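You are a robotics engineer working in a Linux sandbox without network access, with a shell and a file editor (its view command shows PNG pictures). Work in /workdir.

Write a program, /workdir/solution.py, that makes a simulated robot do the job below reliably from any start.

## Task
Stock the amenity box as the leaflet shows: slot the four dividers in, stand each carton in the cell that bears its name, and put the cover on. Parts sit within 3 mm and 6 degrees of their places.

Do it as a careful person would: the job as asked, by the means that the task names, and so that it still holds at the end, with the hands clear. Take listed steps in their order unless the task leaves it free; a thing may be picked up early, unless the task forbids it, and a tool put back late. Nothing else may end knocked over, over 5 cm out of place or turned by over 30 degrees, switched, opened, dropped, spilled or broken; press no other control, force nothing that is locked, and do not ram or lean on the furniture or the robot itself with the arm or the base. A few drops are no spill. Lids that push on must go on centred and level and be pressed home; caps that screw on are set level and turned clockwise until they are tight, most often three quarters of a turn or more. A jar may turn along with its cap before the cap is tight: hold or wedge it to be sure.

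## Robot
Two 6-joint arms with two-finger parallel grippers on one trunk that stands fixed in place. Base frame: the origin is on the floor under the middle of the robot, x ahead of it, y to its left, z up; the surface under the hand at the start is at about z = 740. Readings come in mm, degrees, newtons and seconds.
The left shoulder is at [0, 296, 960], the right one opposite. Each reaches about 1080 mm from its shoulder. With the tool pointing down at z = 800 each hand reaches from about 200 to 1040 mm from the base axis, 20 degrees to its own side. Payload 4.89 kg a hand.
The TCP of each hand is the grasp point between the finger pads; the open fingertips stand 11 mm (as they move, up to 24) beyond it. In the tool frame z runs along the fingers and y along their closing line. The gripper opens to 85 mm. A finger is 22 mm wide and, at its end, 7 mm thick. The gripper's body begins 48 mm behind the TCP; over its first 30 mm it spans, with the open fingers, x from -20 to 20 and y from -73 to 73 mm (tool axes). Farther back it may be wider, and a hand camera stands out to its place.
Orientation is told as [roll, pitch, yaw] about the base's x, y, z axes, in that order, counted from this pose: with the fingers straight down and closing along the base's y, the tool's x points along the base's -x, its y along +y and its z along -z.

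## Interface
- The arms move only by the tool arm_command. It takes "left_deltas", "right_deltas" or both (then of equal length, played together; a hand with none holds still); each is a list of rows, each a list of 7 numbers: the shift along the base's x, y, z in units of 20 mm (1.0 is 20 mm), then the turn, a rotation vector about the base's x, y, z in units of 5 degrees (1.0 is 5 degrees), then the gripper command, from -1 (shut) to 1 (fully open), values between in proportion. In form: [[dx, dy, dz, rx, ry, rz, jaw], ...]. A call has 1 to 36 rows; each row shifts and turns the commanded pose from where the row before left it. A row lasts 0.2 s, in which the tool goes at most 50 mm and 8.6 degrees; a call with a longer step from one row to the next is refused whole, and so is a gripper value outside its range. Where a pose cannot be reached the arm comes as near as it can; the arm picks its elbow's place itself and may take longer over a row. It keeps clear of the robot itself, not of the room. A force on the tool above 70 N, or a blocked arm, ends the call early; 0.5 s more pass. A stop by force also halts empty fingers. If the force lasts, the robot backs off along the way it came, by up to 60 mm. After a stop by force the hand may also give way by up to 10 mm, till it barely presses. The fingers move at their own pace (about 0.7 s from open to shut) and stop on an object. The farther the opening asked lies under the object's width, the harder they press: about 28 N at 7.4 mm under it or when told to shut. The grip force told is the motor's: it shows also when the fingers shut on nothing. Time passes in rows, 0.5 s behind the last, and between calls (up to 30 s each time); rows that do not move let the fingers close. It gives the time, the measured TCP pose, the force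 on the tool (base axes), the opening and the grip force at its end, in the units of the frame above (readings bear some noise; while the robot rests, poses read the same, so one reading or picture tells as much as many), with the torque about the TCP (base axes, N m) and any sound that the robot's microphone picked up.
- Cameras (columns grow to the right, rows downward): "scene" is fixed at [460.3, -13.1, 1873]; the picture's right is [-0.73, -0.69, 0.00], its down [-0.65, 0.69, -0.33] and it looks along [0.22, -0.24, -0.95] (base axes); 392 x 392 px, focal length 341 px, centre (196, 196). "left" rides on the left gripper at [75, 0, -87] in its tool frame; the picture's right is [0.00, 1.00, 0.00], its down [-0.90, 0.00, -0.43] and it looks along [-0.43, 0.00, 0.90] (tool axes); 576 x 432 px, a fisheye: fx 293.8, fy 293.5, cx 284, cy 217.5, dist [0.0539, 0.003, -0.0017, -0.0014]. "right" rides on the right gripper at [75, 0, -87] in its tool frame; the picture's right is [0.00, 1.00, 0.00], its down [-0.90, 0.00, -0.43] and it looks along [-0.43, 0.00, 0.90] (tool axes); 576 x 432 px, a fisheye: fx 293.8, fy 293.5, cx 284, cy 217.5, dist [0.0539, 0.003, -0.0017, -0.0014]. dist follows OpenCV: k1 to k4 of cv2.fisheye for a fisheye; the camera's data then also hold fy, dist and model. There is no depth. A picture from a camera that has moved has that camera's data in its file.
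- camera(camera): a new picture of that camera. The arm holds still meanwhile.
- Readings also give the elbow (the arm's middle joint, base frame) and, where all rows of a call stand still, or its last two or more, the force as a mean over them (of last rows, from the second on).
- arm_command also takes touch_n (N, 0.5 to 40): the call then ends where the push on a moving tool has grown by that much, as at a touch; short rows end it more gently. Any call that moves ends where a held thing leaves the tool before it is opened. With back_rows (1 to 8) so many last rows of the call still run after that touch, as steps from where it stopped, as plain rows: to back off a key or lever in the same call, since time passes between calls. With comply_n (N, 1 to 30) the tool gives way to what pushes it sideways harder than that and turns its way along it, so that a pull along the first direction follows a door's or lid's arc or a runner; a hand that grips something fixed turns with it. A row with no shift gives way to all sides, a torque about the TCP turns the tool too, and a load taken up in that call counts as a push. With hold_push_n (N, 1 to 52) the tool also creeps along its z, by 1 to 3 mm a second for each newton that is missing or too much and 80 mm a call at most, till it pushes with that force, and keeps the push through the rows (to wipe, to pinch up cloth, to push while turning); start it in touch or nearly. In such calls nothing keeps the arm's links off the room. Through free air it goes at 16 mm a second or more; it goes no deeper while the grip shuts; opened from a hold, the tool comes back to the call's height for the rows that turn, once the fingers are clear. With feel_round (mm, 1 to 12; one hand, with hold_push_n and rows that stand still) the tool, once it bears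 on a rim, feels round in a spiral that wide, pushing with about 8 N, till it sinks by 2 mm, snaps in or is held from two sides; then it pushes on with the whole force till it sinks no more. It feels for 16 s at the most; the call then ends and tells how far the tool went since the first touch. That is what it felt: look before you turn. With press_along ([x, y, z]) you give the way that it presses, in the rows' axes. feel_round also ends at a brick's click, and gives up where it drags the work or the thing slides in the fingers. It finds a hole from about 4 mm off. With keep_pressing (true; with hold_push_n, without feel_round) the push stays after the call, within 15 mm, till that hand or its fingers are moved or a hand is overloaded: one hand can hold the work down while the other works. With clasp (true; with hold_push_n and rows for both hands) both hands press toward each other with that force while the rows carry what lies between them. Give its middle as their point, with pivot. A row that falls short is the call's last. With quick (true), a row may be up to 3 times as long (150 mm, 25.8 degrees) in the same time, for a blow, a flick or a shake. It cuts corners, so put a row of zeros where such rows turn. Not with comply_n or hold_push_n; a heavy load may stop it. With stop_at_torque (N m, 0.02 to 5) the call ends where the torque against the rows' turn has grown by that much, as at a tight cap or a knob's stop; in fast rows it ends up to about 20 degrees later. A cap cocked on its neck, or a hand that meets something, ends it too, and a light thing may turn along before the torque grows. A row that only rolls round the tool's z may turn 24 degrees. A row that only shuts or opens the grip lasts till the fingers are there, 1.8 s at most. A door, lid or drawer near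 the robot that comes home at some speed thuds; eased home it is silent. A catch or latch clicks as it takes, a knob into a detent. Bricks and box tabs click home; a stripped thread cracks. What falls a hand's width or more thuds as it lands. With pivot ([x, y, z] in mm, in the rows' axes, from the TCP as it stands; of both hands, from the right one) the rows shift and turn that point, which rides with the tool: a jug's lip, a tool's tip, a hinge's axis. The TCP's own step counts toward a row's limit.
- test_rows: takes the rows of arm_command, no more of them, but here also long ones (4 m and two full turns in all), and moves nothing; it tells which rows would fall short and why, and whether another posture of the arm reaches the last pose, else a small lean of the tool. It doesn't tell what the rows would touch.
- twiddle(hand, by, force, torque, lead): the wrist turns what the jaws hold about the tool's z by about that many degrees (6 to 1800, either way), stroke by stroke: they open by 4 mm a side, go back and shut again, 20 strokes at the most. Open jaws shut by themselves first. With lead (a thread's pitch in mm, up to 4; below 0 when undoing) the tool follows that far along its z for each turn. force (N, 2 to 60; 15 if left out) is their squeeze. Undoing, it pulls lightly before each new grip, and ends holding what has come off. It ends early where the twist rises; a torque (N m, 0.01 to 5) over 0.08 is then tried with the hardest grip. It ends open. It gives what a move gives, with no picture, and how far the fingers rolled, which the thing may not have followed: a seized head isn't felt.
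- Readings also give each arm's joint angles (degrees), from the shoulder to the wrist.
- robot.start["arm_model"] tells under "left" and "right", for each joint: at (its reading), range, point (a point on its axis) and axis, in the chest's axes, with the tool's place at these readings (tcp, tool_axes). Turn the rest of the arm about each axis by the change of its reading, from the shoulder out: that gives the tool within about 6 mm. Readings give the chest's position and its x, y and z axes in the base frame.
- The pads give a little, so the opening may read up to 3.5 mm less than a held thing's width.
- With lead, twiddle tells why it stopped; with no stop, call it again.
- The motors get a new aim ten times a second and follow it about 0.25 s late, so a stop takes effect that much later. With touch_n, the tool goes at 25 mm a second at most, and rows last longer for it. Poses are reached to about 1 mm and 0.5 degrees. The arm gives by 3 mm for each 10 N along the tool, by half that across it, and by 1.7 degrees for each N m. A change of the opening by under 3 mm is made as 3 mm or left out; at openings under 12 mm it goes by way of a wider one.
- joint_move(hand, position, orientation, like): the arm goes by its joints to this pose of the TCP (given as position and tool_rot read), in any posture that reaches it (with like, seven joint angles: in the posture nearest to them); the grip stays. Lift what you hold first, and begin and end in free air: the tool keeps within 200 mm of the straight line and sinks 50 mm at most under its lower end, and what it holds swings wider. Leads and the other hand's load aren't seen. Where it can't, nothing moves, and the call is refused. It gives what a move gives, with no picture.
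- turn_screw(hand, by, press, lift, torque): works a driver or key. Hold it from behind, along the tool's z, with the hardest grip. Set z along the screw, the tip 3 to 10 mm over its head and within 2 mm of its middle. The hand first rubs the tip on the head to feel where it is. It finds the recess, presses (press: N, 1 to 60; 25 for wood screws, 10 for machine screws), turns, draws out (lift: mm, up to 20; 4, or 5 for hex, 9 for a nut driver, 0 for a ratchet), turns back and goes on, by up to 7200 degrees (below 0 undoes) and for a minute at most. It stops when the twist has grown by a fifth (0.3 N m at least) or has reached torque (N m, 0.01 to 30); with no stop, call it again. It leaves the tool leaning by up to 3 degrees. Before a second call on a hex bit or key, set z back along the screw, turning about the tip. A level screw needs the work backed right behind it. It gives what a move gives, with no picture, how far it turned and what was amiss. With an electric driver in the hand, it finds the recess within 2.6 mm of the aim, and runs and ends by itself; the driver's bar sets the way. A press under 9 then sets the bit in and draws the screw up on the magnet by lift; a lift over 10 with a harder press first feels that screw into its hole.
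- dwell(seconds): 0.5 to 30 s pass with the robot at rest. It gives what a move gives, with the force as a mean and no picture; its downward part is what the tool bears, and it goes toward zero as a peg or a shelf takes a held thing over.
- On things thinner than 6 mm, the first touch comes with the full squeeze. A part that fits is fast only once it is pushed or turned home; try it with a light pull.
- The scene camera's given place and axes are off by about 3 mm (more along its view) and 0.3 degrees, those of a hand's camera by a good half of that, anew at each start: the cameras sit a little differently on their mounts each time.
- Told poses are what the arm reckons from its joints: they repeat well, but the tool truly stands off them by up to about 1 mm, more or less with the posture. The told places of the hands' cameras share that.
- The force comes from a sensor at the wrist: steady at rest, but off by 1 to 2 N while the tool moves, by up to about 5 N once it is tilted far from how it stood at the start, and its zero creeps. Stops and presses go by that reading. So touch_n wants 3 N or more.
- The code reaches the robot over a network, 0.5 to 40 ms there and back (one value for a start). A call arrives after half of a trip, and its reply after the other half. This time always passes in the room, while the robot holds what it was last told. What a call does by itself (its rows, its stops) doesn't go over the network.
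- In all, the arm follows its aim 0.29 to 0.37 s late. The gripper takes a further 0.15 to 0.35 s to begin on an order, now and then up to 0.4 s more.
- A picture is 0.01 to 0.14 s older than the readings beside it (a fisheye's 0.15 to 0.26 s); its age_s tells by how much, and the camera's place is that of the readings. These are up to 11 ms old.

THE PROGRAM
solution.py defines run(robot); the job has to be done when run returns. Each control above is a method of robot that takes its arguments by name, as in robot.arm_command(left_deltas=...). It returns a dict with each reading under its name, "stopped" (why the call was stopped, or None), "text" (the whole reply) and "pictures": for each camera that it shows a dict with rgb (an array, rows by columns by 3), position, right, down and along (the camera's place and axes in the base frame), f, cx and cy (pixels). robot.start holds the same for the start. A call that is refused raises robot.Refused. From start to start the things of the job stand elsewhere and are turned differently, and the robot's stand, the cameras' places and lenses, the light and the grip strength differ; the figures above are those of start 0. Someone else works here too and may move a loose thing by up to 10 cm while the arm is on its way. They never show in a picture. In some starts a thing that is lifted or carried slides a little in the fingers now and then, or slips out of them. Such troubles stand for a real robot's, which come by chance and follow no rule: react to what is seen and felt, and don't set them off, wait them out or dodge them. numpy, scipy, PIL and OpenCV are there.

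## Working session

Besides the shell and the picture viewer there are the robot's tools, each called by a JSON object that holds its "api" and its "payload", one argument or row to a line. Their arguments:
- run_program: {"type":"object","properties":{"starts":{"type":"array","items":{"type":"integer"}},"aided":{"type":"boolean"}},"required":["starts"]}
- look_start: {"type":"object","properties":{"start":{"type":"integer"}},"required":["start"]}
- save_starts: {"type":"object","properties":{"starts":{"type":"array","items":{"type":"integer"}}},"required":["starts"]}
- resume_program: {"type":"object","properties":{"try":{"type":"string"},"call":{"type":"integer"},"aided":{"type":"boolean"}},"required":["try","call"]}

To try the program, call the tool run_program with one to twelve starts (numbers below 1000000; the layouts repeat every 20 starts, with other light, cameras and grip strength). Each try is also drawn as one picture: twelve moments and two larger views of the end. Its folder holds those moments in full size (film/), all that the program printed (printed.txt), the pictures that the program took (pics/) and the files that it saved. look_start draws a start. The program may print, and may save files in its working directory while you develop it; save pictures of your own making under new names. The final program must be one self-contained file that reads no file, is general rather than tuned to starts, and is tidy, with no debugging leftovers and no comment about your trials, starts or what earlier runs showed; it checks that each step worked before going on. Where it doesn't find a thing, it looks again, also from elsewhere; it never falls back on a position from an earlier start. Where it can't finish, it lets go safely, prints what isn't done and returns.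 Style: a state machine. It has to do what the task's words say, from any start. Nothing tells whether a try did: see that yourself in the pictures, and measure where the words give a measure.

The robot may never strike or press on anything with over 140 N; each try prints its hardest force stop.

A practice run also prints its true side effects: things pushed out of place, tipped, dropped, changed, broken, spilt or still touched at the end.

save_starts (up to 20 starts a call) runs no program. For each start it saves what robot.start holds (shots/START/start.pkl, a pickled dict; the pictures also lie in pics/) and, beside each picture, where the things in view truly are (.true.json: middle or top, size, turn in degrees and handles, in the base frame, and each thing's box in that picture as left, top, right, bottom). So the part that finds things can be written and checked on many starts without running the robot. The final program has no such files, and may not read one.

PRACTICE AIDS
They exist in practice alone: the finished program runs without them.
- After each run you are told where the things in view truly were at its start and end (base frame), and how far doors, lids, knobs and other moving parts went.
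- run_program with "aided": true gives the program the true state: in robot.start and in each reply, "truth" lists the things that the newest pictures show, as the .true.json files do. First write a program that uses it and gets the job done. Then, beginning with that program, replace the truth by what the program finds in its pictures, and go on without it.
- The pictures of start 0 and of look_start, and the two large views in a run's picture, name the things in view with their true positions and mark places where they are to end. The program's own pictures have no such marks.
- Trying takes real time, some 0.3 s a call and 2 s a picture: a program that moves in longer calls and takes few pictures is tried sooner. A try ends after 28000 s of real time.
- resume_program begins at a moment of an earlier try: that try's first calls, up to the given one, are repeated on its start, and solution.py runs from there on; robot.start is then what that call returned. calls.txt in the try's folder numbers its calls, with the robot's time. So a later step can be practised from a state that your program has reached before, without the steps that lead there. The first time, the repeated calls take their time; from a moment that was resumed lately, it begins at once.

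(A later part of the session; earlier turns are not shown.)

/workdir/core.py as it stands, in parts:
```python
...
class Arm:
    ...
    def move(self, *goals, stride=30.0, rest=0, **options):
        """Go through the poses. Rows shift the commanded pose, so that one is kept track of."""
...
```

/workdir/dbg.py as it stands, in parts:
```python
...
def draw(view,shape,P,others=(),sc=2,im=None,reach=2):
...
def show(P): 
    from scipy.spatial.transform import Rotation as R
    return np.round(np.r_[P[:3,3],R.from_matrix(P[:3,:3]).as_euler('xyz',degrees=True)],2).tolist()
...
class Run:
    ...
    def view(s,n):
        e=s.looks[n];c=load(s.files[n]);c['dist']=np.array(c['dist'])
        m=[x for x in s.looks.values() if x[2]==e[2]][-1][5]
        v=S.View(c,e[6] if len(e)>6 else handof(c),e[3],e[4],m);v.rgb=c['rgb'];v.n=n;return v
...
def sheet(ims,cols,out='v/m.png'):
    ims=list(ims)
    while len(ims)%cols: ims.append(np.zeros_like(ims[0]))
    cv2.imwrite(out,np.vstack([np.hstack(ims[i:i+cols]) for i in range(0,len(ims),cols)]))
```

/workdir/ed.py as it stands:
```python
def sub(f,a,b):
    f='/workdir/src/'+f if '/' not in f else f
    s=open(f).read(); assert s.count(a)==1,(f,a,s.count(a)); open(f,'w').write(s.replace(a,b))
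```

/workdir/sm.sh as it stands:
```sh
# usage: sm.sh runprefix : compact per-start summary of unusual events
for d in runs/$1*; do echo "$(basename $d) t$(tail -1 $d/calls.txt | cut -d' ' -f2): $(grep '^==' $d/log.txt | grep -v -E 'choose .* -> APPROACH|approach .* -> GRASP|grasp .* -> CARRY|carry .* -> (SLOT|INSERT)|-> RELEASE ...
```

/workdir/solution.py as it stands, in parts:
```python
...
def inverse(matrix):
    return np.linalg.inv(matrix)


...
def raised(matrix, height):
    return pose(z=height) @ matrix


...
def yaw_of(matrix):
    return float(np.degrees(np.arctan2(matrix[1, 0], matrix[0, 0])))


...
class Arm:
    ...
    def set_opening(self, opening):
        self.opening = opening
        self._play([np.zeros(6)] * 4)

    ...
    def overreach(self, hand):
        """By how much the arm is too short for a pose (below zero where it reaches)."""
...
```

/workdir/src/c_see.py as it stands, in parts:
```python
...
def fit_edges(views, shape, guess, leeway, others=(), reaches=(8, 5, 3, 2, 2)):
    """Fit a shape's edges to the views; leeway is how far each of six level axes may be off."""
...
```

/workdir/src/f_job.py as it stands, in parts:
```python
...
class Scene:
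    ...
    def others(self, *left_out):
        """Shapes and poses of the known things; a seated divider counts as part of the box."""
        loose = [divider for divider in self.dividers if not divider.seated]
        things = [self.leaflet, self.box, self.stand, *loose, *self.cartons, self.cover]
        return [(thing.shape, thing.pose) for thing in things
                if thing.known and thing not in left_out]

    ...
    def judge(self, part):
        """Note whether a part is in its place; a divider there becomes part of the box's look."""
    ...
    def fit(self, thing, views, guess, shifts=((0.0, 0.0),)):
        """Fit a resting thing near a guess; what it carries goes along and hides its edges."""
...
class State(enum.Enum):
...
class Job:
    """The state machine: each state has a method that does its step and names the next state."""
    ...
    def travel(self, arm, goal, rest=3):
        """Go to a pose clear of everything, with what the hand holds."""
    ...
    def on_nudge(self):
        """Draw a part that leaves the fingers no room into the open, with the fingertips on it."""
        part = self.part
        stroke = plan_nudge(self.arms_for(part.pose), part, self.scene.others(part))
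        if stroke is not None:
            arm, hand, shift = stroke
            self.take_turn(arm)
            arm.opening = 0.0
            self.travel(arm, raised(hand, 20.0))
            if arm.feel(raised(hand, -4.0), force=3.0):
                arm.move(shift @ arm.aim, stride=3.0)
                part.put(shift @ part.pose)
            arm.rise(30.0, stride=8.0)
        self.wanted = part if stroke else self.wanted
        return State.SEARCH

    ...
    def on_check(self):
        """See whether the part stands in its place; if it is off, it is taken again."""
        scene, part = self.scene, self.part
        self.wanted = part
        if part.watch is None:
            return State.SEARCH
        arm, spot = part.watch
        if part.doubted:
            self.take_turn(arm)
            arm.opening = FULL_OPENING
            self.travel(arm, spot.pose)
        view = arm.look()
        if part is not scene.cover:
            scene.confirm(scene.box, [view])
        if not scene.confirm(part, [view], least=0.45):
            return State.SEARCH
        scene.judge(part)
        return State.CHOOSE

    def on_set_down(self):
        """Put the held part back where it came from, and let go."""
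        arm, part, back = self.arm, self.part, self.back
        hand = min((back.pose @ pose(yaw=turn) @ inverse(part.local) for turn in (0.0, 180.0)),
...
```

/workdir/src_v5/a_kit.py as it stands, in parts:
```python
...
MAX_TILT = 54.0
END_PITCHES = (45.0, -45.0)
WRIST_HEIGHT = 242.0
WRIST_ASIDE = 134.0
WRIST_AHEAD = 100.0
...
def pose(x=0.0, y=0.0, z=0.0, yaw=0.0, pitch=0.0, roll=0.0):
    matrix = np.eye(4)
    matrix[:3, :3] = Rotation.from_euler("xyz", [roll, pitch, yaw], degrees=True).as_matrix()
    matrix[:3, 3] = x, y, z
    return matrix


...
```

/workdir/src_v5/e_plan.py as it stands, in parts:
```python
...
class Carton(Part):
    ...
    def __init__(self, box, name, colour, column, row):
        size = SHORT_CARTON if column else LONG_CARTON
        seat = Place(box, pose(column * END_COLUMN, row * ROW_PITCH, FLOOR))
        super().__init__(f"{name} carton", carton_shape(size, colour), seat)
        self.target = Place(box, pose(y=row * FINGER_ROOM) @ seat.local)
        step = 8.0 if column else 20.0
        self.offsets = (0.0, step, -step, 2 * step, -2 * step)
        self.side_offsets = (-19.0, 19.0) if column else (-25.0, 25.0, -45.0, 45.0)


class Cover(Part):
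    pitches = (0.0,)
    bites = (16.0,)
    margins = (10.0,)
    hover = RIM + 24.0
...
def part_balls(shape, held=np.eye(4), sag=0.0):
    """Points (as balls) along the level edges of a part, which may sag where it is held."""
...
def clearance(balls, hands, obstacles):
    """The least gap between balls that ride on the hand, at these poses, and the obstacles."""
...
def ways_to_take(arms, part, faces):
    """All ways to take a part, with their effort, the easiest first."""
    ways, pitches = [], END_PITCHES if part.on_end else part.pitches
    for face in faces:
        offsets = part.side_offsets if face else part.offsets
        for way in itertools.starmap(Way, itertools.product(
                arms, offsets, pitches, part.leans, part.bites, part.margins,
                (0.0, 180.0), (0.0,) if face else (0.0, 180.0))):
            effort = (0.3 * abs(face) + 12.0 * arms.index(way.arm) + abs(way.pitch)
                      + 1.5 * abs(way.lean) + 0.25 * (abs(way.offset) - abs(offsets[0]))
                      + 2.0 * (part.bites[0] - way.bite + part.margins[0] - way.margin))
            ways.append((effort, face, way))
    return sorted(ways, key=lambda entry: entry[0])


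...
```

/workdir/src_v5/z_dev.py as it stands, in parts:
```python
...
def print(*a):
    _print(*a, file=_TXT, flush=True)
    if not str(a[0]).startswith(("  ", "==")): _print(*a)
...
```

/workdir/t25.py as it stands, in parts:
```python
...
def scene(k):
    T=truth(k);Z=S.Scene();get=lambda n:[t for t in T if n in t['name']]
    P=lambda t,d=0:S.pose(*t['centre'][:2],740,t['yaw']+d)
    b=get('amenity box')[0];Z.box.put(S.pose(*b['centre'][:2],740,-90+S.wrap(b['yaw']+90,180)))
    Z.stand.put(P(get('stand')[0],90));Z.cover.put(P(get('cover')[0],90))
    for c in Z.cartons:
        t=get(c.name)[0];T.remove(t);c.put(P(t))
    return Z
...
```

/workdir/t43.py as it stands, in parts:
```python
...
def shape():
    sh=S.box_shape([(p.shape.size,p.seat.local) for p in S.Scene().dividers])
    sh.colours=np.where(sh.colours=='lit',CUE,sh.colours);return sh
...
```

```bash
cd /workdir && for d in runs/035*; do grep -v -E 'fit#|look' $d/log.txt | awk -v d=${d#runs/035_} '/^  plan/{p=$0} /^  truth/{t=$0} /^== on_approach.*divider -> GRASP/{if(p~/\((-?90)/){n=5; print d, p}; next} n>0{if(n<5&&n>1)print substr($0,1,150); n--}'; done | head -70
```

```text
start65   plan (-90.0, 'left', -25.0, 0.0, 0.0, 10.0, 2.5, 0.0, 0.0)
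  l n12 {'touch_n': 6.0} -> 787.3 344.1 764.0 17.9 0.4 0.0 F[0.1, 0.7, 1.4] T[-0.12, -0.02, 0.05] w26.8 g0.0 t124.0 STOP
  l n1  -> 787.1 343.9 765.0 17.9 0.5 0.0 F[0.4, 0.5, 0.3] T[-0.08, 0.03, 0.04] w26.8 g0.0 t124.8 
  l n4  -> 787.1 343.9 765.1 17.4 0.5 0.0 F[0.4, 0.3, 0.7] T[-0.05, 0.0, 0.02] w22.0 g41.4 t126.7 
start65   plan (-90.0, 'left', -42.0, 0.0, 0.0, 10.0, 7.0, 0.0, 0.0)
  l n12 {'touch_n': 6.0} -> 680.9 314.8 763.3 8.4 0.5 0.1 F[0.2, 0.5, 0.5] T[-0.1, 0.01, 0.06] w35.9 g0.3 t263.0 STOP
  l n1  -> 680.8 314.8 764.2 8.4 0.5 0.1 F[0.3, 0.6, 0.4] T[-0.09, 0.04, 0.05] w35.9 g0.0 t263.8 
  l n4  -> 680.5 314.1 764.1 8.4 0.5 0.1 F[0.3, 0.9, 0.4] T[-0.13, 0.04, 0.06] w22.0 g40.9 t265.6 
start66   plan (90.0, 'left', -25.0, 0.0, 0.0, 10.0, 7.0, 180.0, 0.0)
  l n12 {'touch_n': 6.0} -> 734.3 159.5 783.8 -65.6 5.7 -0.6 F[-0.4, -0.7, 1.2] T[0.1, -0.09, 0.01] w36.4 g0.1 t124.4 
  l n1  -> 734.4 159.5 783.9 -65.6 5.7 -0.6 F[-0.2, -0.7, 1.3] T[0.09, -0.06, 0.0] w36.4 g0.0 t125.2 
  l n4  -> 734.1 159.4 783.8 -65.9 5.7 -0.2 F[-3.3, -0.9, 2.9] T[-0.09, -0.1, -0.08] w22.1 g23.0 t127.8 
start67   plan (-90.0, 'left', 25.0, 0.0, 0.0, 10.0, 7.0, 180.0, 0.0)
  l n12 {'touch_n': 6.0} -> 620.2 401.1 772.0 -7.1 0.2 -0.0 F[0.4, 0.2, 0.6] T[-0.04, 0.04, 0.02] w35.6 g0.0 t127.9 
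  l n1  -> 620.2 401.1 771.9 -7.1 0.2 -0.0 F[0.3, 0.3, 0.4] T[-0.04, 0.03, 0.01] w35.6 g0.0 t128.8 
  l n4  -> 620.2 401.1 772.0 -7.1 0.2 -0.0 F[0.1, 0.3, 0.7] T[-0.05, 0.0, 0.02] w22.0 g32.3 t130.7 
start68   plan (90.0, 'left', 0.0, 0.0, 0.0, 10.0, 7.0, 0.0, 0.0)
  l n12 {'touch_n': 6.0} -> 743.4 136.4 781.4 25.9 7.8 -0.1 F[-0.6, 0.3, 0.1] T[-0.03, -0.07, 0.06] w36.4 g0.0 t128.4 
  l n1  -> 743.3 136.4 781.6 25.9 7.8 -0.1 F[-0.3, 0.2, 0.4] T[-0.02, -0.04, 0.06] w36.4 g0.0 t129.3 
  l n4  -> 743.3 136.4 781.6 25.9 7.7 -0.1 F[-0.6, 0.1, 0.4] T[-0.02, -0.1, 0.05] w22.0 g26.9 t131.2 
start68   plan (90.0, 'right', -42.0, 0.0, 0.0, 10.0, 7.0, 180.0, 0.0)
  r n12 {'touch_n': 6.0} -> 675.7 18.8 792.0 -5.8 0.5 0.2 F[0.4, -0.1, 0.9] T[-0.06, 0.07, 0.03] w36.4 g0.1 t258.5 STOP
  r n1  -> 675.7 19.0 793.2 -5.8 0.5 0.2 F[0.5, 0.3, 0.2] T[-0.05, 0.07, 0.02] w36.4 g0.1 t259.3 
  r n4  -> 675.7 19.0 793.6 -5.8 0.4 0.2 F[0.6, 0.6, 0.4] T[-0.06, 0.06, 0.0] w22.0 g26.7 t261.4 
start71   plan (90.0, 'right', -42.0, 0.0, 0.0, 10.0, 7.0, 0.0, 0.0)
  r n12 {'touch_n': 6.0} -> 619.3 72.4 792.8 -1.6 0.0 0.0 F[-0.4, -0.6, 4.9] T[-0.02, 0.07, 0.02] w36.0 g0.0 t249.5 
  r n1  -> 619.3 72.4 792.8 -1.6 0.0 0.0 F[-0.5, -0.6, 4.6] T[-0.01, 0.07, 0.02] w36.0 g0.0 t250.3 
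  r n4  -> 619.6 72.5 793.8 -1.6 -0.2 0.0 F[-1.3, -0.4, 9.2] T[-0.07, -0.04, 0.02] w22.1 g27.1 t252.7 
start71   plan (90.0, 'right', -42.0, 0.0, 0.0, 10.0, 7.0, 0.0, 0.0)
  r n12 {'touch_n': 6.0} -> 618.2 69.6 792.9 -0.5 -0.2 0.1 F[0.6, 0.6, 1.1] T[-0.1, 0.08, 0.01] w35.5 g0.3 t279.9 STOP
  r n1  -> 618.1 69.7 793.6 -0.5 -0.2 0.1 F[0.1, 0.3, 0.7] T[-0.05, 0.02, 0.0] w35.5 g0.0 t280.7 
  r n4  -> 618.1 69.8 793.8 -0.5 -0.2 0.1 F[0.5, 0.1, 1.2] T[-0.03, 0.07, 0.0] w22.1 g27.0 t282.6 
start72   plan (90.0, 'right', 0.0, 0.0, 0.0, 10.0, 2.5, 0.0, 0.0)
  r n12 {'touch_n': 6.0} -> 759.9 37.4 781.0 83.4 -5.0 -0.2 F[-0.3, 0.2, 1.1] T[-0.04, -0.02, 0.0] w26.7 g0.0 t135.3 
  r n1  -> 759.9 37.4 781.3 83.4 -5.0 -0.2 F[-0.2, 0.1, 0.8] T[-0.02, -0.01, 0.0] w26.7 g0.2 t136.2 
  r n4  -> 759.9 37.4 781.3 83.4 -5.0 -0.2 F[-0.2, -0.1, 1.4] T[0.03, -0.02, -0.01] w21.9 g28.3 t138.0 
start72   plan (90.0, 'left', -42.0, 0.0, 0.0, 10.0, 7.0, 0.0, 0.0)
  l n12 {'touch_n': 6.0} -> 727.2 143.4 788.9 2.8 0.5 -0.2 F[0.2, -0.3, 0.5] T[0.04, 0.03, 0.01] w35.6 g0.1 t247.3 
  l n1  -> 727.2 143.4 788.9 2.8 0.5 -0.2 F[0.0, -0.2, 0.3] T[0.02, 0.0, 0.02] w35.6 g0.0 t248.2 
  l n4  -> 727.2 143.4 789.0 2.8 0.5 -0.2 F[0.1, -0.2, 0.5] T[0.03, 0.01, 0.01] w21.9 g28.6 t250.0 
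start72   plan (90.0, 'left', -42.0, 0.0, 0.0, 10.0, 7.0, 0.0, 0.0)
  l n12 {'touch_n': 6.0} -> 731.4 143.1 788.8 2.3 0.5 -0.3 F[0.4, -0.5, 0.2] T[0.07, 0.04, 0.01] w35.6 g0.0 t283.8 
  l n1  -> 731.4 143.0 788.9 2.3 0.5 -0.3 F[0.5, -0.5, 0.3] T[0.06, 0.05, 0.01] w35.6 g0.1 t284.6 
  l n4  -> 731.4 143.0 789.0 2.3 0.5 -0.3 F[0.6, -0.6, 0.2] T[0.06, 0.07, 0.01] w21.9 g29.2 t286.7 
start73   plan (-90.0, 'left', 25.0, 0.0, 0.0, 10.0, 7.0, 0.0, 0.0)
  l n12 {'touch_n': 6.0} -> 763.6 254.4 776.3 8.5 0.1 0.1 F[-0.1, 0.2, 1.7] T[0.01, -0.02, 0.01] w35.5 g0.0 t126.3 STOP
  l n1  -> 763.4 254.4 777.4 8.5 0.1 0.2 F[-0.3, 0.0, 0.3] T[-0.01, -0.03, 0.0] w35.5 g0.0 t127.2 
  l n4  -> 763.5 254.3 777.7 8.5 0.1 0.2 F[0.0, -0.4, 0.2] T[0.05, 0.0, 0.0] w22.1 g25.7 t129.3 
start74   plan (90.0, 'left', 25.0, 0.0, 0.0, 10.0, 7.0, 180.0, 0.0)
  l n12 {'touch_n': 6.0} -> 676.8 308.0 763.0 -14.3 0.2 -0.1 F[0.0, 0.2, 0.8] T[-0.03, -0.06, 0.01] w36.0 g0.4 t122.2 STOP
  l n1  -> 676.9 307.8 763.9 -14.3 0.2 -0.2 F[0.0, 0.5, -0.1] T[-0.07, -0.02, 0.01] w36.0 g0.1 t123.1 
  l n4  -> 676.9 307.8 764.0 -14.3 0.1 -0.2 F[0.0, 0.3, 0.6] T[-0.08, -0.17, 0.01] w22.0 g26.8 t125.0 
start74   plan (-90.0, 'left', -42.0, 0.0, 0.0, 10.0, 2.5, 0.0, 0.0)
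  l n12 {'touch_n': 6.0} -> 616.3 258.4 765.4 10.2 0.8 -0.2 F[-0.3, -0.2, 0.4] T[0.0, -0.09, 0.01] w26.8 g0.1 t380.1 STOP
  l n1  -> 616.3 258.6 767.0 10.2 0.7 -0.1 F[-0.2, 0.2, 0.1] T[-0.03, -0.03, 0.0] w26.8 g0.1 t380.9 
  l n4  -> 616.3 258.3 768.8 10.2 0.6 -0.1 F[-0.7, -0.5, 4.9] T[0.04, -0.03, 0.0] w0.0 g16.7 t383.0 
```

```bash
cd /workdir && grep -h '^  plan (' runs/02[4-9]*/log.txt runs/03*/log.txt | awk -F, '{print "lean",$5,"bite",$6}' | sort | uniq -c; python - <<'E'
from ed import sub
sub('e_plan.py','''            ways.append((effort, face, way))
''','''            if way.bite - part.shape.size[1] / 2 * abs(np.tan(np.radians(way.lean))) > LEAST_BITE:
                ways.append((effort, face, way))
''')
sub('a_kit.py','''END_PITCHES = (45.0, -45.0)
''','''END_PITCHES = (45.0, -45.0)
LEAST_BITE = 4.5
''')
sub('f_job.py','''                arm.move(shift @ arm.aim, stride=3.0)
''','''                arm.move(arm.aim, rest=4, hold_push_n=5.0)
                arm.move(shift @ arm.aim, stride=3.0, hold_push_n=5.0)
''')
E
sh build.sh dev; cat > t52.py <<'E'
from dbg import *
import sys
# held fits of one run drawn
R=Run(sys.argv[1]);ims=[]
for n in map(int,sys.argv[2:]):
    F=[k for k,e in enumerate(R.log) if e[0]=='fit' and e[1]==[n] and e[7][0]==6]
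    v=R.view(n);V,sh,g,lee,O,re,P=R.fit(F[7])
    fs=[S.fit_edges(V,sh,R.log[k][4],lee,O,re) for k in F]
    f=max(fs,key=lambda f:f.balance);print(n,show(f.pose@S.pose(z=17)),f.balance,f.support,np.round(f.spread,2))
    ims.append(draw(v,sh,f.pose,(),3)[450:1150,560:1160])
sheet(ims,len(ims))
E
python t52.py 035_start65 56 60
```

```text
     10 lean  -12.0 bite  6.0
     12 lean  -18.0 bite  6.0
      4 lean  -6.0 bite  10.0
      5 lean  -6.0 bite  6.0
   1511 lean  0.0 bite  10.0
    161 lean  0.0 bite  16.0
     56 lean  0.0 bite  6.0
      1 lean  18.0 bite  6.0
      2 lean  6.0 bite  10.0
      9 lean  6.0 bite  6.0
56 [744.31, 208.51, 801.98, -0.21, -0.28, -91.97] 43 0.8431372549019608 [0.25 0.22 0.77 0.29 0.39 0.45]
60 [743.02, 212.3, 803.17, -0.15, 2.44, -92.16] 44 0.8461538461538461 [0.52 0.33 0.54 0.25 0.55 0.72]
```

View /workdir/v/m.png

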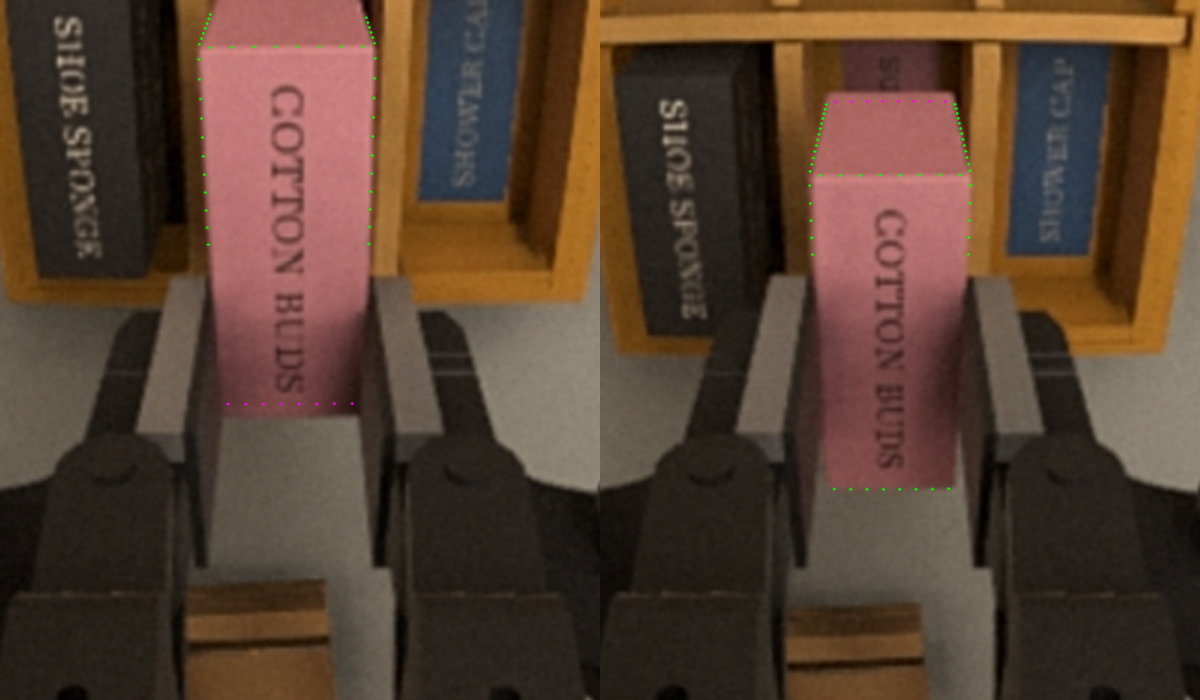

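```bash
cd /workdir && cat > t53.py <<'E'
import re,glob,numpy as np,sys,collections
import core as S
D=collections.defaultdict(list)
for f in sorted(sum([glob.glob('runs/'+a+'*/log.txt') for a in sys.argv[1:]],[])):
    L=open(f).read().split('\n');name=None
    for i,l in enumerate(L):
        if l.startswith('== on_choose'): name=l[13:].split(' ->')[0]
        if l.startswith('  truth'): T=eval(l[8:])
        if l.startswith('  plan ('): pl=eval(l[7:])
        m=re.match(r'  held True at (.*) d (.*)',l)
        if m and 'carton' in name:
            p=np.array(m[1].split(),float);t=min(T,key=lambda t:np.linalg.norm(t[0]-p[:3]))
            e=(p[:3]-t[0])@S.pose(yaw=p[3])[:3,:3]
            D[name].append((*e,p[4],t[2]))
            if abs(e[2])>2 or abs(e[0])>1.8: print(f[5:16],name,np.round(e,1),m[2],pl[2:6],t[2])
for k,v in D.items():
    v=np.array(v);print(k,len(v),'mean',np.round(v.mean(0)[:3],2),'sd',np.round(v.std(0)[:3],2))
E
python t53.py 026 034 035
```

```text
034_start53 hand cream carton [ 0.2 -0.5 -2.1] [0.8, -0.1, -1.2, 0.0, 0.1, -0.1] (0.0, 0.0, 0.0, 10.0) 0
034_start60 shoe sponge carton [ 0.7 -0.3 -2.1] [0.6, -0.1, -0.8, -0.0, 0.5, 0.1] (0.0, 0.0, 0.0, 10.0) 0
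035_start65 cotton buds carton [-1.5  0.2 -5. ] [1.6, 0.2, -4.7, -0.0, -0.6, 0.3] (16.0, 0.0, 0.0, 10.0) 180
035_start65 cotton buds carton [-2.2 -0.1 -2.8] [-2.6, -0.0, -2.8, 0.1, 2.1, 0.2] (0.0, 0.0, 0.0, 6.0) 180
035_start65 cotton buds carton [-2.4  0.  -3. ] [-2.5, -0.1, -2.3, -0.0, 1.8, 0.1] (0.0, 0.0, 0.0, 6.0) 180
035_start65 cotton buds carton [-2.2  0.1 -2.8] [-2.4, -0.1, -2.9, 0.0, 1.6, -0.0] (0.0, 0.0, 0.0, 6.0) 180
035_start65 comb carton [-0.7  0.1 -5.1] [-0.4, 0.2, -4.3, 0.0, 0.1, -0.3] (0.0, 0.0, 0.0, 10.0) 0
035_start66 comb carton [-1.   0.1 -4.7] [-7.0, 0.4, -1.0, -0.0, 13.6, -0.6] (0.0, 0.0, 0.0, 10.0) 19
035_start66 hand cream carton [-1.7 -0.6 -2.1] [-1.7, -0.2, -1.5, 0.0, 0.2, 0.0] (0.0, 0.0, 0.0, 10.0) 0
035_start66 dental kit carton [-4.9  0.1 -3.4] [-0.8, 2.6, -0.1, 0.0, 0.4, 0.2] (-25.0, 0.0, 0.0, 10.0) 85
035_start66 dental kit carton [-3.1  0.1 -2.8] [2.0, -0.3, -2.0, 0.0, -1.0, -0.6] (20.0, 0.0, 0.0, 10.0) 179
035_start66 dental kit carton [-0.9  0.1 -2.1] [3.0, -0.2, -2.4, -0.0, 2.7, -0.2] (20.0, 0.0, 0.0, 10.0) 177
035_start66 dental kit carton [ 0.8  0.2 -2.3] [1.8, 0.3, -1.9, -0.0, -0.3, -0.3] (40.0, 0.0, 0.0, 10.0) 180
035_start66 dental kit carton [-0.8  0.5 -3.4] [-0.3, -1.8, 0.1, 0.0, -0.2, -0.4] (-25.0, 0.0, 0.0, 10.0) 90
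035_start66 dental kit carton [-3.4 -0.1 -2.5] [1.9, 0.0, 2.1, -0.0, -8.6, -0.1] (-20.0, 0.0, 0.0, 10.0) 171
035_start67 hand cream carton [-2.1 -0.6 -1.9] [-1.6, -1.1, -0.3, -0.0, -0.7, -1.9] (-19.0, 0.0, 0.0, 10.0) 90
035_start69 dental kit carton [ 0.1  1.3 -2.3] [0.1, 0.1, -2.3, -0.0, 0.4, 0.1] (0.0, 0.0, 0.0, 10.0) 0
035_start69 hand cream carton [-1.   0.3 -3. ] [-1.4, -2.4, -0.1, 0.0, -0.0, -1.8] (-19.0, 0.0, 0.0, 10.0) 90
035_start73 comb carton [-0.4  0.4 -3.3] [0.9, -2.5, -0.3, 0.0, -0.1, 0.4] (-25.0, 0.0, 0.0, 10.0) 90
035_start74 shoe sponge carton [-0.1 -0.8 -2.5] [0.4, -0.1, -2.0, 0.0, -0.5, 0.0] (0.0, 0.0, 0.0, 10.0) 0
035_start74 hand cream carton [-0.4  0.9 -2.2] [0.3, 0.2, -1.6, -0.0, 0.0, 0.1] (0.0, 0.0, 0.0, 10.0) 1
035_start74 sewing kit carton [-0.4  0.6 -2.1] [-0.9, 0.1, -1.4, -0.0, -0.1, 0.1] (8.0, 0.0, 0.0, 10.0) 0
shoe sponge carton 36 mean [ 0.16 -0.06 -0.93] sd [0.66 0.43 0.64]
cotton buds carton 37 mean [-0.23  0.08 -1.06] sd [0.93 0.44 0.99]
shower cap carton 38 mean [-0.22  0.06 -0.75] sd [0.64 0.38 0.63]
comb carton 45 mean [-0.03  0.12 -1.13] sd [0.55 0.39 0.99]
dental kit carton 78 mean [-0.19  0.04 -0.9 ] sd [0.91 0.43 0.98]
hand cream carton 35 mean [-0.29  0.02 -1.14] sd [0.8  0.47 0.66]
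ear plugs carton 38 mean [-0.08 -0.01 -0.74] sd [0.66 0.4  0.51]
sewing kit carton 36 mean [-0.01 -0.   -0.77] sd [0.51 0.46 0.52]
```

```bash
cd /workdir && python - <<'E'
from ed import sub
sub('e_plan.py','''        self.side_offsets = (-19.0, 19.0) if column else (-25.0, 25.0, -45.0, 45.0)
''','''        self.side_offsets = (-19.0, 19.0) if column else (-25.0, 25.0, -45.0, 45.0)

    def aim_off(self):
        """Let the next placing make up for part of the present miss."""
        miss = (inverse(self.seat.pose) @ self.pose)[:2, 3]
        self.target.local = self.target.local @ pose(*np.clip(-0.5 * miss, -1.2, 1.2))
''')
sub('f_job.py','''        scene.judge(part)
        return State.CHOOSE

    def on_set_down''','''        scene.judge(part)
        if part in scene.cartons and not part.seated and part.placings > 1:
            part.aim_off()
        return State.CHOOSE

    def on_set_down''')
E
cat > tight.py <<'E'


# ---- practice harness 2: tight spots and cartons on their side
_c1 = Job.on_carry
_done2 = set()
def _carry2(self):
    part, arm, S = self.part, self.arm, self.scene
    k = S.parts.index(part)
    if k in _done2 or k not in (5, 7, 6, 11, 12):
        return _c1(self)
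    _done2.add(k)
    if k in (5, 7):
        spots = [n.pose @ pose(y=s * 25.0, z=14.0, yaw=t) for n in S.parts[8:10] for s in (-1, 1) for t in (0, 180)]
        def merit(w):
            h = w @ inverse(part.local)
            gap = clearance(part_balls(part.shape), [w], S.others(part, *S.parts[8:10]))
            return min(gap, 12) - 0.01 * abs(yaw_of(h)) - 100 * (arm.overreach(raised(h, 50)) > 0)
        hand = max(spots, key=merit) @ inverse(part.local)
        self.travel(arm, raised(hand, 30.0)); arm.move(hand, stride=6.0)
        arm.set_opening(self.grasp.width + 8)
    else:
        lean = pose(roll=40.0) if k != 12 else pose(pitch=-52.0)
        self.travel(arm, raised(part.home.pose @ lean @ inverse(part.local), 30.0 if k != 12 else 42.0))
        arm.set_opening(self.grasp.width + 20)
    print(f"== test_drop {part.name} -> DROPPED")
    return State.DROPPED
Job.on_carry = _carry2
MAX_TRIES = 7
E
sh mkdrop.sh "1,2" "0,1,2,5,6,7,11,12" "0.1,0.3,0.5,0.65,0.8,0.9,1.0" "0,0,6,-6" && cat tight.py >> solution.py && python -c "import solution" && rm -f log.txt
```

```text
(no output)
```

{"api": "run_program", "payload": {
  "starts": [74,66,65,43],
  "aided": true
}}

```text
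start 74: the program ran to its end; ended at 970 s after 408 calls; force stops 0; side effects: none; picture: runs/036_start74/film.png
truly, at the start (base frame, mm): amenity box middle [709.0, 85.0, 755.0], turned 105.0 degrees; long divider middle [658.0, 493.0, 756.0], turned -11.0 degrees; short divider middle [641.0, 410.0, 756.0], turned -11.0 degrees; long divider middle [650.0, 452.0, 756.0], turned -11.0 degrees; short divider middle [633.0, 369.0, 756.0], turned -11.0 degrees; shower cap carton middle [772.0, -338.0, 757.0], turned 171.0 degrees; cotton buds carton middle [752.0, -203.0, 757.0], turned 82.0 degrees; shoe sponge carton middle [484.0, -341.0, 757.0], turned 9.0 degrees; dental kit carton middle [603.0, -209.0, 757.0], turned -68.0 degrees; dental kit carton middle [885.0, -188.0, 757.0], turned -126.0 degrees; comb carton middle [696.0, -210.0, 757.0], turned -92.0 degrees; sewing kit carton middle [678.0, -421.0, 757.0], turned -99.0 degrees; ear plugs carton middle [462.0, -149.0, 757.0], turned -43.0 degrees; hand cream carton middle [537.0, -433.0, 757.0], turned 98.0 degrees; bamboo cover middle [491.0, 149.0, 771.0], turned -88.0 degrees; divider stand middle [646.0, 431.0, 746.0], turned -101.0 degrees
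truly, at the end (base frame, mm): amenity box middle [708.0, 87.0, 755.0], turned 105.0 degrees; long divider middle [726.0, 91.0, 758.0], turned -75.0 degrees; short divider middle [641.0, 411.0, 756.0], turned -11.0 degrees; long divider middle [691.0, 82.0, 758.0], turned -76.0 degrees; short divider middle [731.0, 3.0, 758.0], turned 15.0 degrees; shower cap carton middle [775.0, -21.0, 764.0], turned -75.0 degrees; cotton buds carton middle [906.0, -202.0, 757.0], turned -125.0 degrees; shoe sponge carton middle [484.0, -341.0, 757.0], turned 9.0 degrees; dental kit carton middle [603.0, -209.0, 757.0], turned -68.0 degrees; dental kit carton middle [885.0, -188.0, 757.0], turned -126.0 degrees; comb carton middle [672.0, 77.0, 764.0], turned -75.0 degrees; sewing kit carton middle [715.0, 213.0, 764.0], turned -76.0 degrees; ear plugs carton middle [678.0, 204.0, 764.0], turned -75.0 degrees; hand cream carton middle [537.0, -433.0, 757.0], turned 98.0 degrees; bamboo cover middle [491.0, 149.0, 771.0], turned -88.0 degrees; divider stand middle [646.0, 431.0, 746.0], turned -101.0 degrees
The box is stocked and covered.

start 66: the program ran to its end; ended at 1084 s after 471 calls; force stops 0; side effects: none; picture: runs/036_start66/film.png
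truly, at the start (base frame, mm): amenity box middle [759.0, 74.0, 755.0], turned 102.0 degrees; long divider middle [754.0, 466.0, 756.0], turned -9.0 degrees; short divider middle [740.0, 383.0, 756.0], turned -9.0 degrees; long divider middle [747.0, 424.0, 756.0], turned -9.0 degrees; short divider middle [733.0, 341.0, 756.0], turned -9.0 degrees; shower cap carton middle [662.0, -397.0, 757.0], turned 125.0 degrees; cotton buds carton middle [522.0, -452.0, 757.0], turned -111.0 degrees; shoe sponge carton middle [512.0, -304.0, 757.0], turned 21.0 degrees; dental kit carton middle [968.0, -210.0, 757.0], turned -104.0 degrees; dental kit carton middle [748.0, -190.0, 757.0], turned 47.0 degrees; comb carton middle [754.0, -387.0, 757.0], turned -69.0 degrees; sewing kit carton middle [595.0, -138.0, 757.0], turned -164.0 degrees; ear plugs carton middle [600.0, -326.0, 757.0], turned -78.0 degrees; hand cream carton middle [604.0, -205.0, 757.0], turned 39.0 degrees; bamboo cover middle [543.0, 89.0, 771.0], turned -89.0 degrees; divider stand middle [743.0, 404.0, 746.0], turned -99.0 degrees
truly, at the end (base frame, mm): amenity box middle [758.0, 74.0, 755.0], turned 102.0 degrees; long divider middle [759.0, 398.0, 755.0], turned -16.0 degrees; short divider middle [740.0, 383.0, 756.0], turned -10.0 degrees; long divider middle [740.0, 70.0, 758.0], turned -78.0 degrees; short divider middle [777.0, -10.0, 758.0], turned -167.0 degrees; shower cap carton middle [820.0, -35.0, 764.0], turned 102.0 degrees; cotton buds carton middle [765.0, -209.0, 757.0], turned -133.0 degrees; shoe sponge carton middle [512.0, -304.0, 757.0], turned 21.0 degrees; dental kit carton middle [968.0, -210.0, 757.0], turned -104.0 degrees; dental kit carton middle [748.0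, -190.0, 757.0], turned 47.0 degrees; comb carton middle [722.0, 66.0, 764.0], turned -78.0 degrees; sewing kit carton middle [770.0, 200.0, 764.0], turned 103.0 degrees; ear plugs carton middle [731.0, 193.0, 764.0], turned -78.0 degrees; hand cream carton middle [604.0, -205.0, 757.0], turned 39.0 degrees; bamboo cover middle [543.0, 89.0, 771.0], turned -89.0 degrees; divider stand middle [743.0, 403.0, 746.0], turned -100.0 degrees
The box is stocked and covered.

start 65: the program ran to its end; ended at 1034 s after 492 calls; force stops 0; side effects: none; picture: runs/036_start65/film.png
truly, at the start (base frame, mm): amenity box middle [739.0, 92.0, 755.0], turned -93.0 degrees; long divider middle [778.0, 515.0, 756.0], turned 3.0 degrees; short divider middle [782.0, 431.0, 756.0], turned 3.0 degrees; long divider middle [780.0, 473.0, 756.0], turned 3.0 degrees; short divider middle [784.0, 389.0, 756.0], turned 3.0 degrees; shower cap carton middle [869.0, 12.0, 757.0], turned -164.0 degrees; cotton buds carton middle [577.0, -324.0, 757.0], turned -78.0 degrees; shoe sponge carton middle [560.0, -435.0, 757.0], turned 60.0 degrees; dental kit carton middle [738.0, -405.0, 757.0], turned 53.0 degrees; dental kit carton middle [881.0, -224.0, 757.0], turned 82.0 degrees; comb carton middle [742.0, -244.0, 757.0], turned -170.0 degrees; sewing kit carton middle [504.0, -309.0, 757.0], turned -148.0 degrees; ear plugs carton middle [594.0, -203.0, 757.0], turned -43.0 degrees; hand cream carton middle [484.0, -116.0, 757.0], turned -72.0 degrees; bamboo cover middle [535.0, 171.0, 771.0], turned -90.0 degrees
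truly, at the end (base frame, mm): amenity box middle [738.0, 90.0, 755.0], turned -92.0 degrees; long divider middle [721.0, 90.0, 758.0], turned -92.0 degrees; short divider middle [783.0, 431.0, 756.0], turned 3.0 degrees; long divider middle [757.0, 89.0, 758.0], turned 88.0 degrees; short divider middle [742.0, 177.0, 758.0], turned -2.0 degrees; shower cap carton middle [706.0, 212.0, 764.0], turned -92.0 degrees; cotton buds carton middle [743.0, 209.0, 764.0], turned 87.0 degrees; shoe sponge carton middle [560.0, -435.0, 757.0], turned 60.0 degrees; dental kit carton middle [738.0, -405.0, 757.0], turned 53.0 degrees; dental kit carton middle [881.0, -224.0, 757.0], turned 82.0 degrees; comb carton middle [777.0, 85.0, 764.0], turned -92.0 degrees; sewing kit carton middle [697.0, -30.0, 764.0], turned -92.0 degrees; ear plugs carton middle [734.0, -31.0, 764.0], turned 87.0 degrees; hand cream carton middle [484.0, -116.0, 757.0], turned -72.0 degrees; bamboo cover middle [535.0, 171.0, 771.0], turned -90.0 degrees
The box is stocked and covered.

start 43: the program ran to its end; ended at 980 s after 436 calls; force stops 0; side effects: none; picture: runs/036_start43/film.png
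truly, at the start (base frame, mm): amenity box middle [590.0, -50.0, 755.0], turned -90.0 degrees; long divider middle [500.0, 302.0, 756.0], turned -2.0 degrees; short divider middle [497.0, 218.0, 756.0], turned -2.0 degrees; long divider middle [498.0, 260.0, 756.0], turned -2.0 degrees; short divider middle [496.0, 177.0, 756.0], turned -2.0 degrees; shower cap carton middle [627.0, -250.0, 757.0], turned -9.0 degrees; cotton buds carton middle [360.0, -480.0, 757.0], turned 4.0 degrees; shoe sponge carton middle [394.0, -389.0, 757.0], turned -76.0 degrees; dental kit carton middle [404.0, -278.0, 757.0], turned -6.0 degrees; dental kit carton middle [722.0, -143.0, 757.0], turned 86.0 degrees; comb carton middle [553.0, -367.0, 757.0], turned 33.0 degrees; sewing kit carton middle [438.0, -519.0, 757.0], turned -103.0 degrees; ear plugs carton middle [743.0, -288.0, 757.0], turned 2.0 degrees; hand cream carton middle [732.0, -474.0, 757.0], turned 49.0 degrees; bamboo cover middle [422.0, -31.0, 771.0], turned -95.0 degrees; divider stand middle [498.0, 239.0, 746.0], turned -92.0 degrees
truly, at the end (base frame, mm): amenity box middle [590.0, -48.0, 755.0], turned -90.0 degrees; long divider middle [572.0, -47.0, 758.0], turned -90.0 degrees; short divider middle [497.0, 218.0, 756.0], turned -2.0 degrees; long divider middle [608.0, -48.0, 758.0], turned -90.0 degrees; short divider middle [595.0, 5.0, 776.0], turned 72.0 degrees; shower cap carton middle [551.0, 73.0, 764.0], turned 90.0 degrees; cotton buds carton middle [588.0, 74.0, 764.0], turned -91.0 degrees; shoe sponge carton middle [394.0, -389.0, 757.0], turned -76.0 degrees; dental kit carton middle [404.0, -278.0, 757.0], turned -6.0 degrees; dental kit carton middle [722.0, -143.0, 757.0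], turned 86.0 degrees; comb carton middle [628.0, -48.0, 764.0], turned 91.0 degrees; sewing kit carton middle [552.0, -167.0, 764.0], turned -90.0 degrees; ear plugs carton middle [590.0, -168.0, 764.0], turned 90.0 degrees; hand cream carton middle [732.0, -474.0, 757.0], turned 49.0 degrees; bamboo cover middle [422.0, -31.0, 771.0], turned -95.0 degrees; divider stand middle [498.0, 239.0, 746.0], turned -92.0 degrees
The box is stocked and covered.
```

```bash
cd /workdir; sh sm.sh 036 | sed -e 's/dropped [a-z0-9 ]*>SEARCH; //g; s/carry [a-z0-9 ]*>DROPPED; //g; s/search [a-z0-9 ]*>CHOOSE; /s /g; s/== test_//g' | cut -c1-1300; for d in runs/036*; do echo $d $(grep -A4 -E '^== on_(insert|slot).*RELEASE' $d/log.txt | grep truth | wc -l) tilt180: $(grep -c -E ', (1[2-8][0-9])\)' $d/log.txt); done
```

```text
036_start43 t979.5:  drop 2long share 0.8 roll 0>DROPPED; s carry 2long>REGRIP; drop 1short share 0.9 roll 0>DROPPED; search 1short>FINISH; skip 1short>FAILED; drop cotton buds>DROPPED; s approach cotton buds>NUDGE; nudge cotton buds>SEARCH; s approach cotton buds>NUDGE; nudge cotton buds>SEARCH; s drop shower cap>DROPPED; s grasp shower cap>HAND_OVER; hand_over shower cap>CARRY; drop comb>DROPPED; s approach comb>NUDGE; nudge comb>SEARCH; s carry comb>SET_DOWN; set_down comb>SEARCH; s insert comb>CARRY; insert comb>SET_DOWN; set_down comb>CHOOSE; insert comb>CARRY; drop ear plugs>DROPPED; s drop sewing kit>DROPPED; s choose ear plugs>FINISH; 
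036_start65 t1033.6:  drop 2long share 0.3 roll 6>DROPPED; s grasp 2long>HAND_OVER; hand_over 2long>CARRY; carry 2long>REGRIP; drop 1short share 0.1 roll -6>DROPPED; s approach 1short>SEARCH; s grasp 1short>HAND_OVER; hand_over 1short>CARRY; carry 1short>REGRIP; drop cotton buds>DROPPED; s approach cotton buds>NUDGE; nudge cotton buds>SEARCH; s approach cotton buds>NUDGE; nudge cotton buds>SEARCH; s drop shower cap>DROPPED; s drop comb>DROPPED; s approach comb>NUDGE; nudge comb>SEARCH; s drop ear plugs>DROPPED; s grasp ear plugs>HAND_OVER; hand_over ear plugs>CARRY; drop sewing kit>DROPPED; s grasp sewing kit>SEARCH; s choose ear plugs>FINISH; 
036_start66 t1084.3:  drop 2long share 0.1 roll 6>DROPPED; s grasp 2long>SEARCH; s grasp 2long>SEARCH; s grasp 2long>SEARCH; s grasp 2long>SEARCH; s grasp 2long>SEARCH; s grasp 2long>SEARCH; s choose 2long>FINISH; skip 2long>FAILED; drop 1short share 0.1 roll 6>DROPPED; s grasp 1short>HAND_OVER; hand_over 1short>CARRY; carry 1short>REGRIP; drop cotton buds>DROPPED; s approach cotton buds>NUDGE; nudge cotton buds>SEARCH; s approach cotton buds>NUDGE; nudge cotton buds>SEARCH; s approach cotton buds>NUDGE; nudge cotton buds>SEARCH; s approach cotton buds>NUDGE; nudge cotton buds>SEARCH; s approach cotton buds>NUDGE; nudge cotton buds>SEARCH; s approach cotton buds>NUDGE; nudge cotton buds>SEARCH; s choose cotton buds>FINISH; skip cotton buds>FAILED; drop shower cap>DROPPED; s drop comb>DROPPED; s check cotton buds>SEARCH; s choose cotton buds>FINISH; skip cotton buds>FAILED; approach comb>NUDGE; nudge comb>SEARCH; s approach comb>NUDGE; nudge comb>SEARCH; s drop ear plugs>DROPPED; s drop sewing kit>DROPPED; s check cotton buds>SEARCH; s choose cotton buds>FINISH; skip cotton buds>FAILED; choose ear plugs>FINISH; 
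036_start74 t969.5:  drop 2long share 0.9 roll 0>DROPPED; s approach 2long>SEARCH; s approach 2long>SEARCH; s carry 2long>REGRIP; drop 1short share 0.3 roll 6>DROPPED; s carry 1short>REGRIP; drop cotton buds>DROPPED; s approach cotton buds>NUDGE; nudge cotton buds>SEARCH; s approach cotton buds>NUDGE; nudge cotton buds>SEARCH; s approach cotton buds>NUDGE; nudge cotton buds>SEARCH; s approach cotton buds>NUDGE; nudge cotton buds>SEARCH; s approach cotton buds>NUDGE; nudge cotton buds>SEARCH; s approach cotton buds>NUDGE; nudge cotton buds>SEARCH; s choose cotton buds>FINISH; skip cotton buds>FAILED; drop shower cap>DROPPED; s grasp shower cap>HAND_OVER; hand_over shower cap>CARRY; drop comb>DROPPED; s approach comb>NUDGE; nudge comb>SEARCH; s drop ear plugs>DROPPED; s drop sewing kit>DROPPED; s check cotton buds>SEARCH; s choose cotton buds>FINISH; skip cotton buds>FAILED; choose ear plugs>FINISH; 
runs/036_start43 7 tilt180: 0
runs/036_start65 11 tilt180: 0
runs/036_start66 6 tilt180: 0
runs/036_start74 7 tilt180: 0
```

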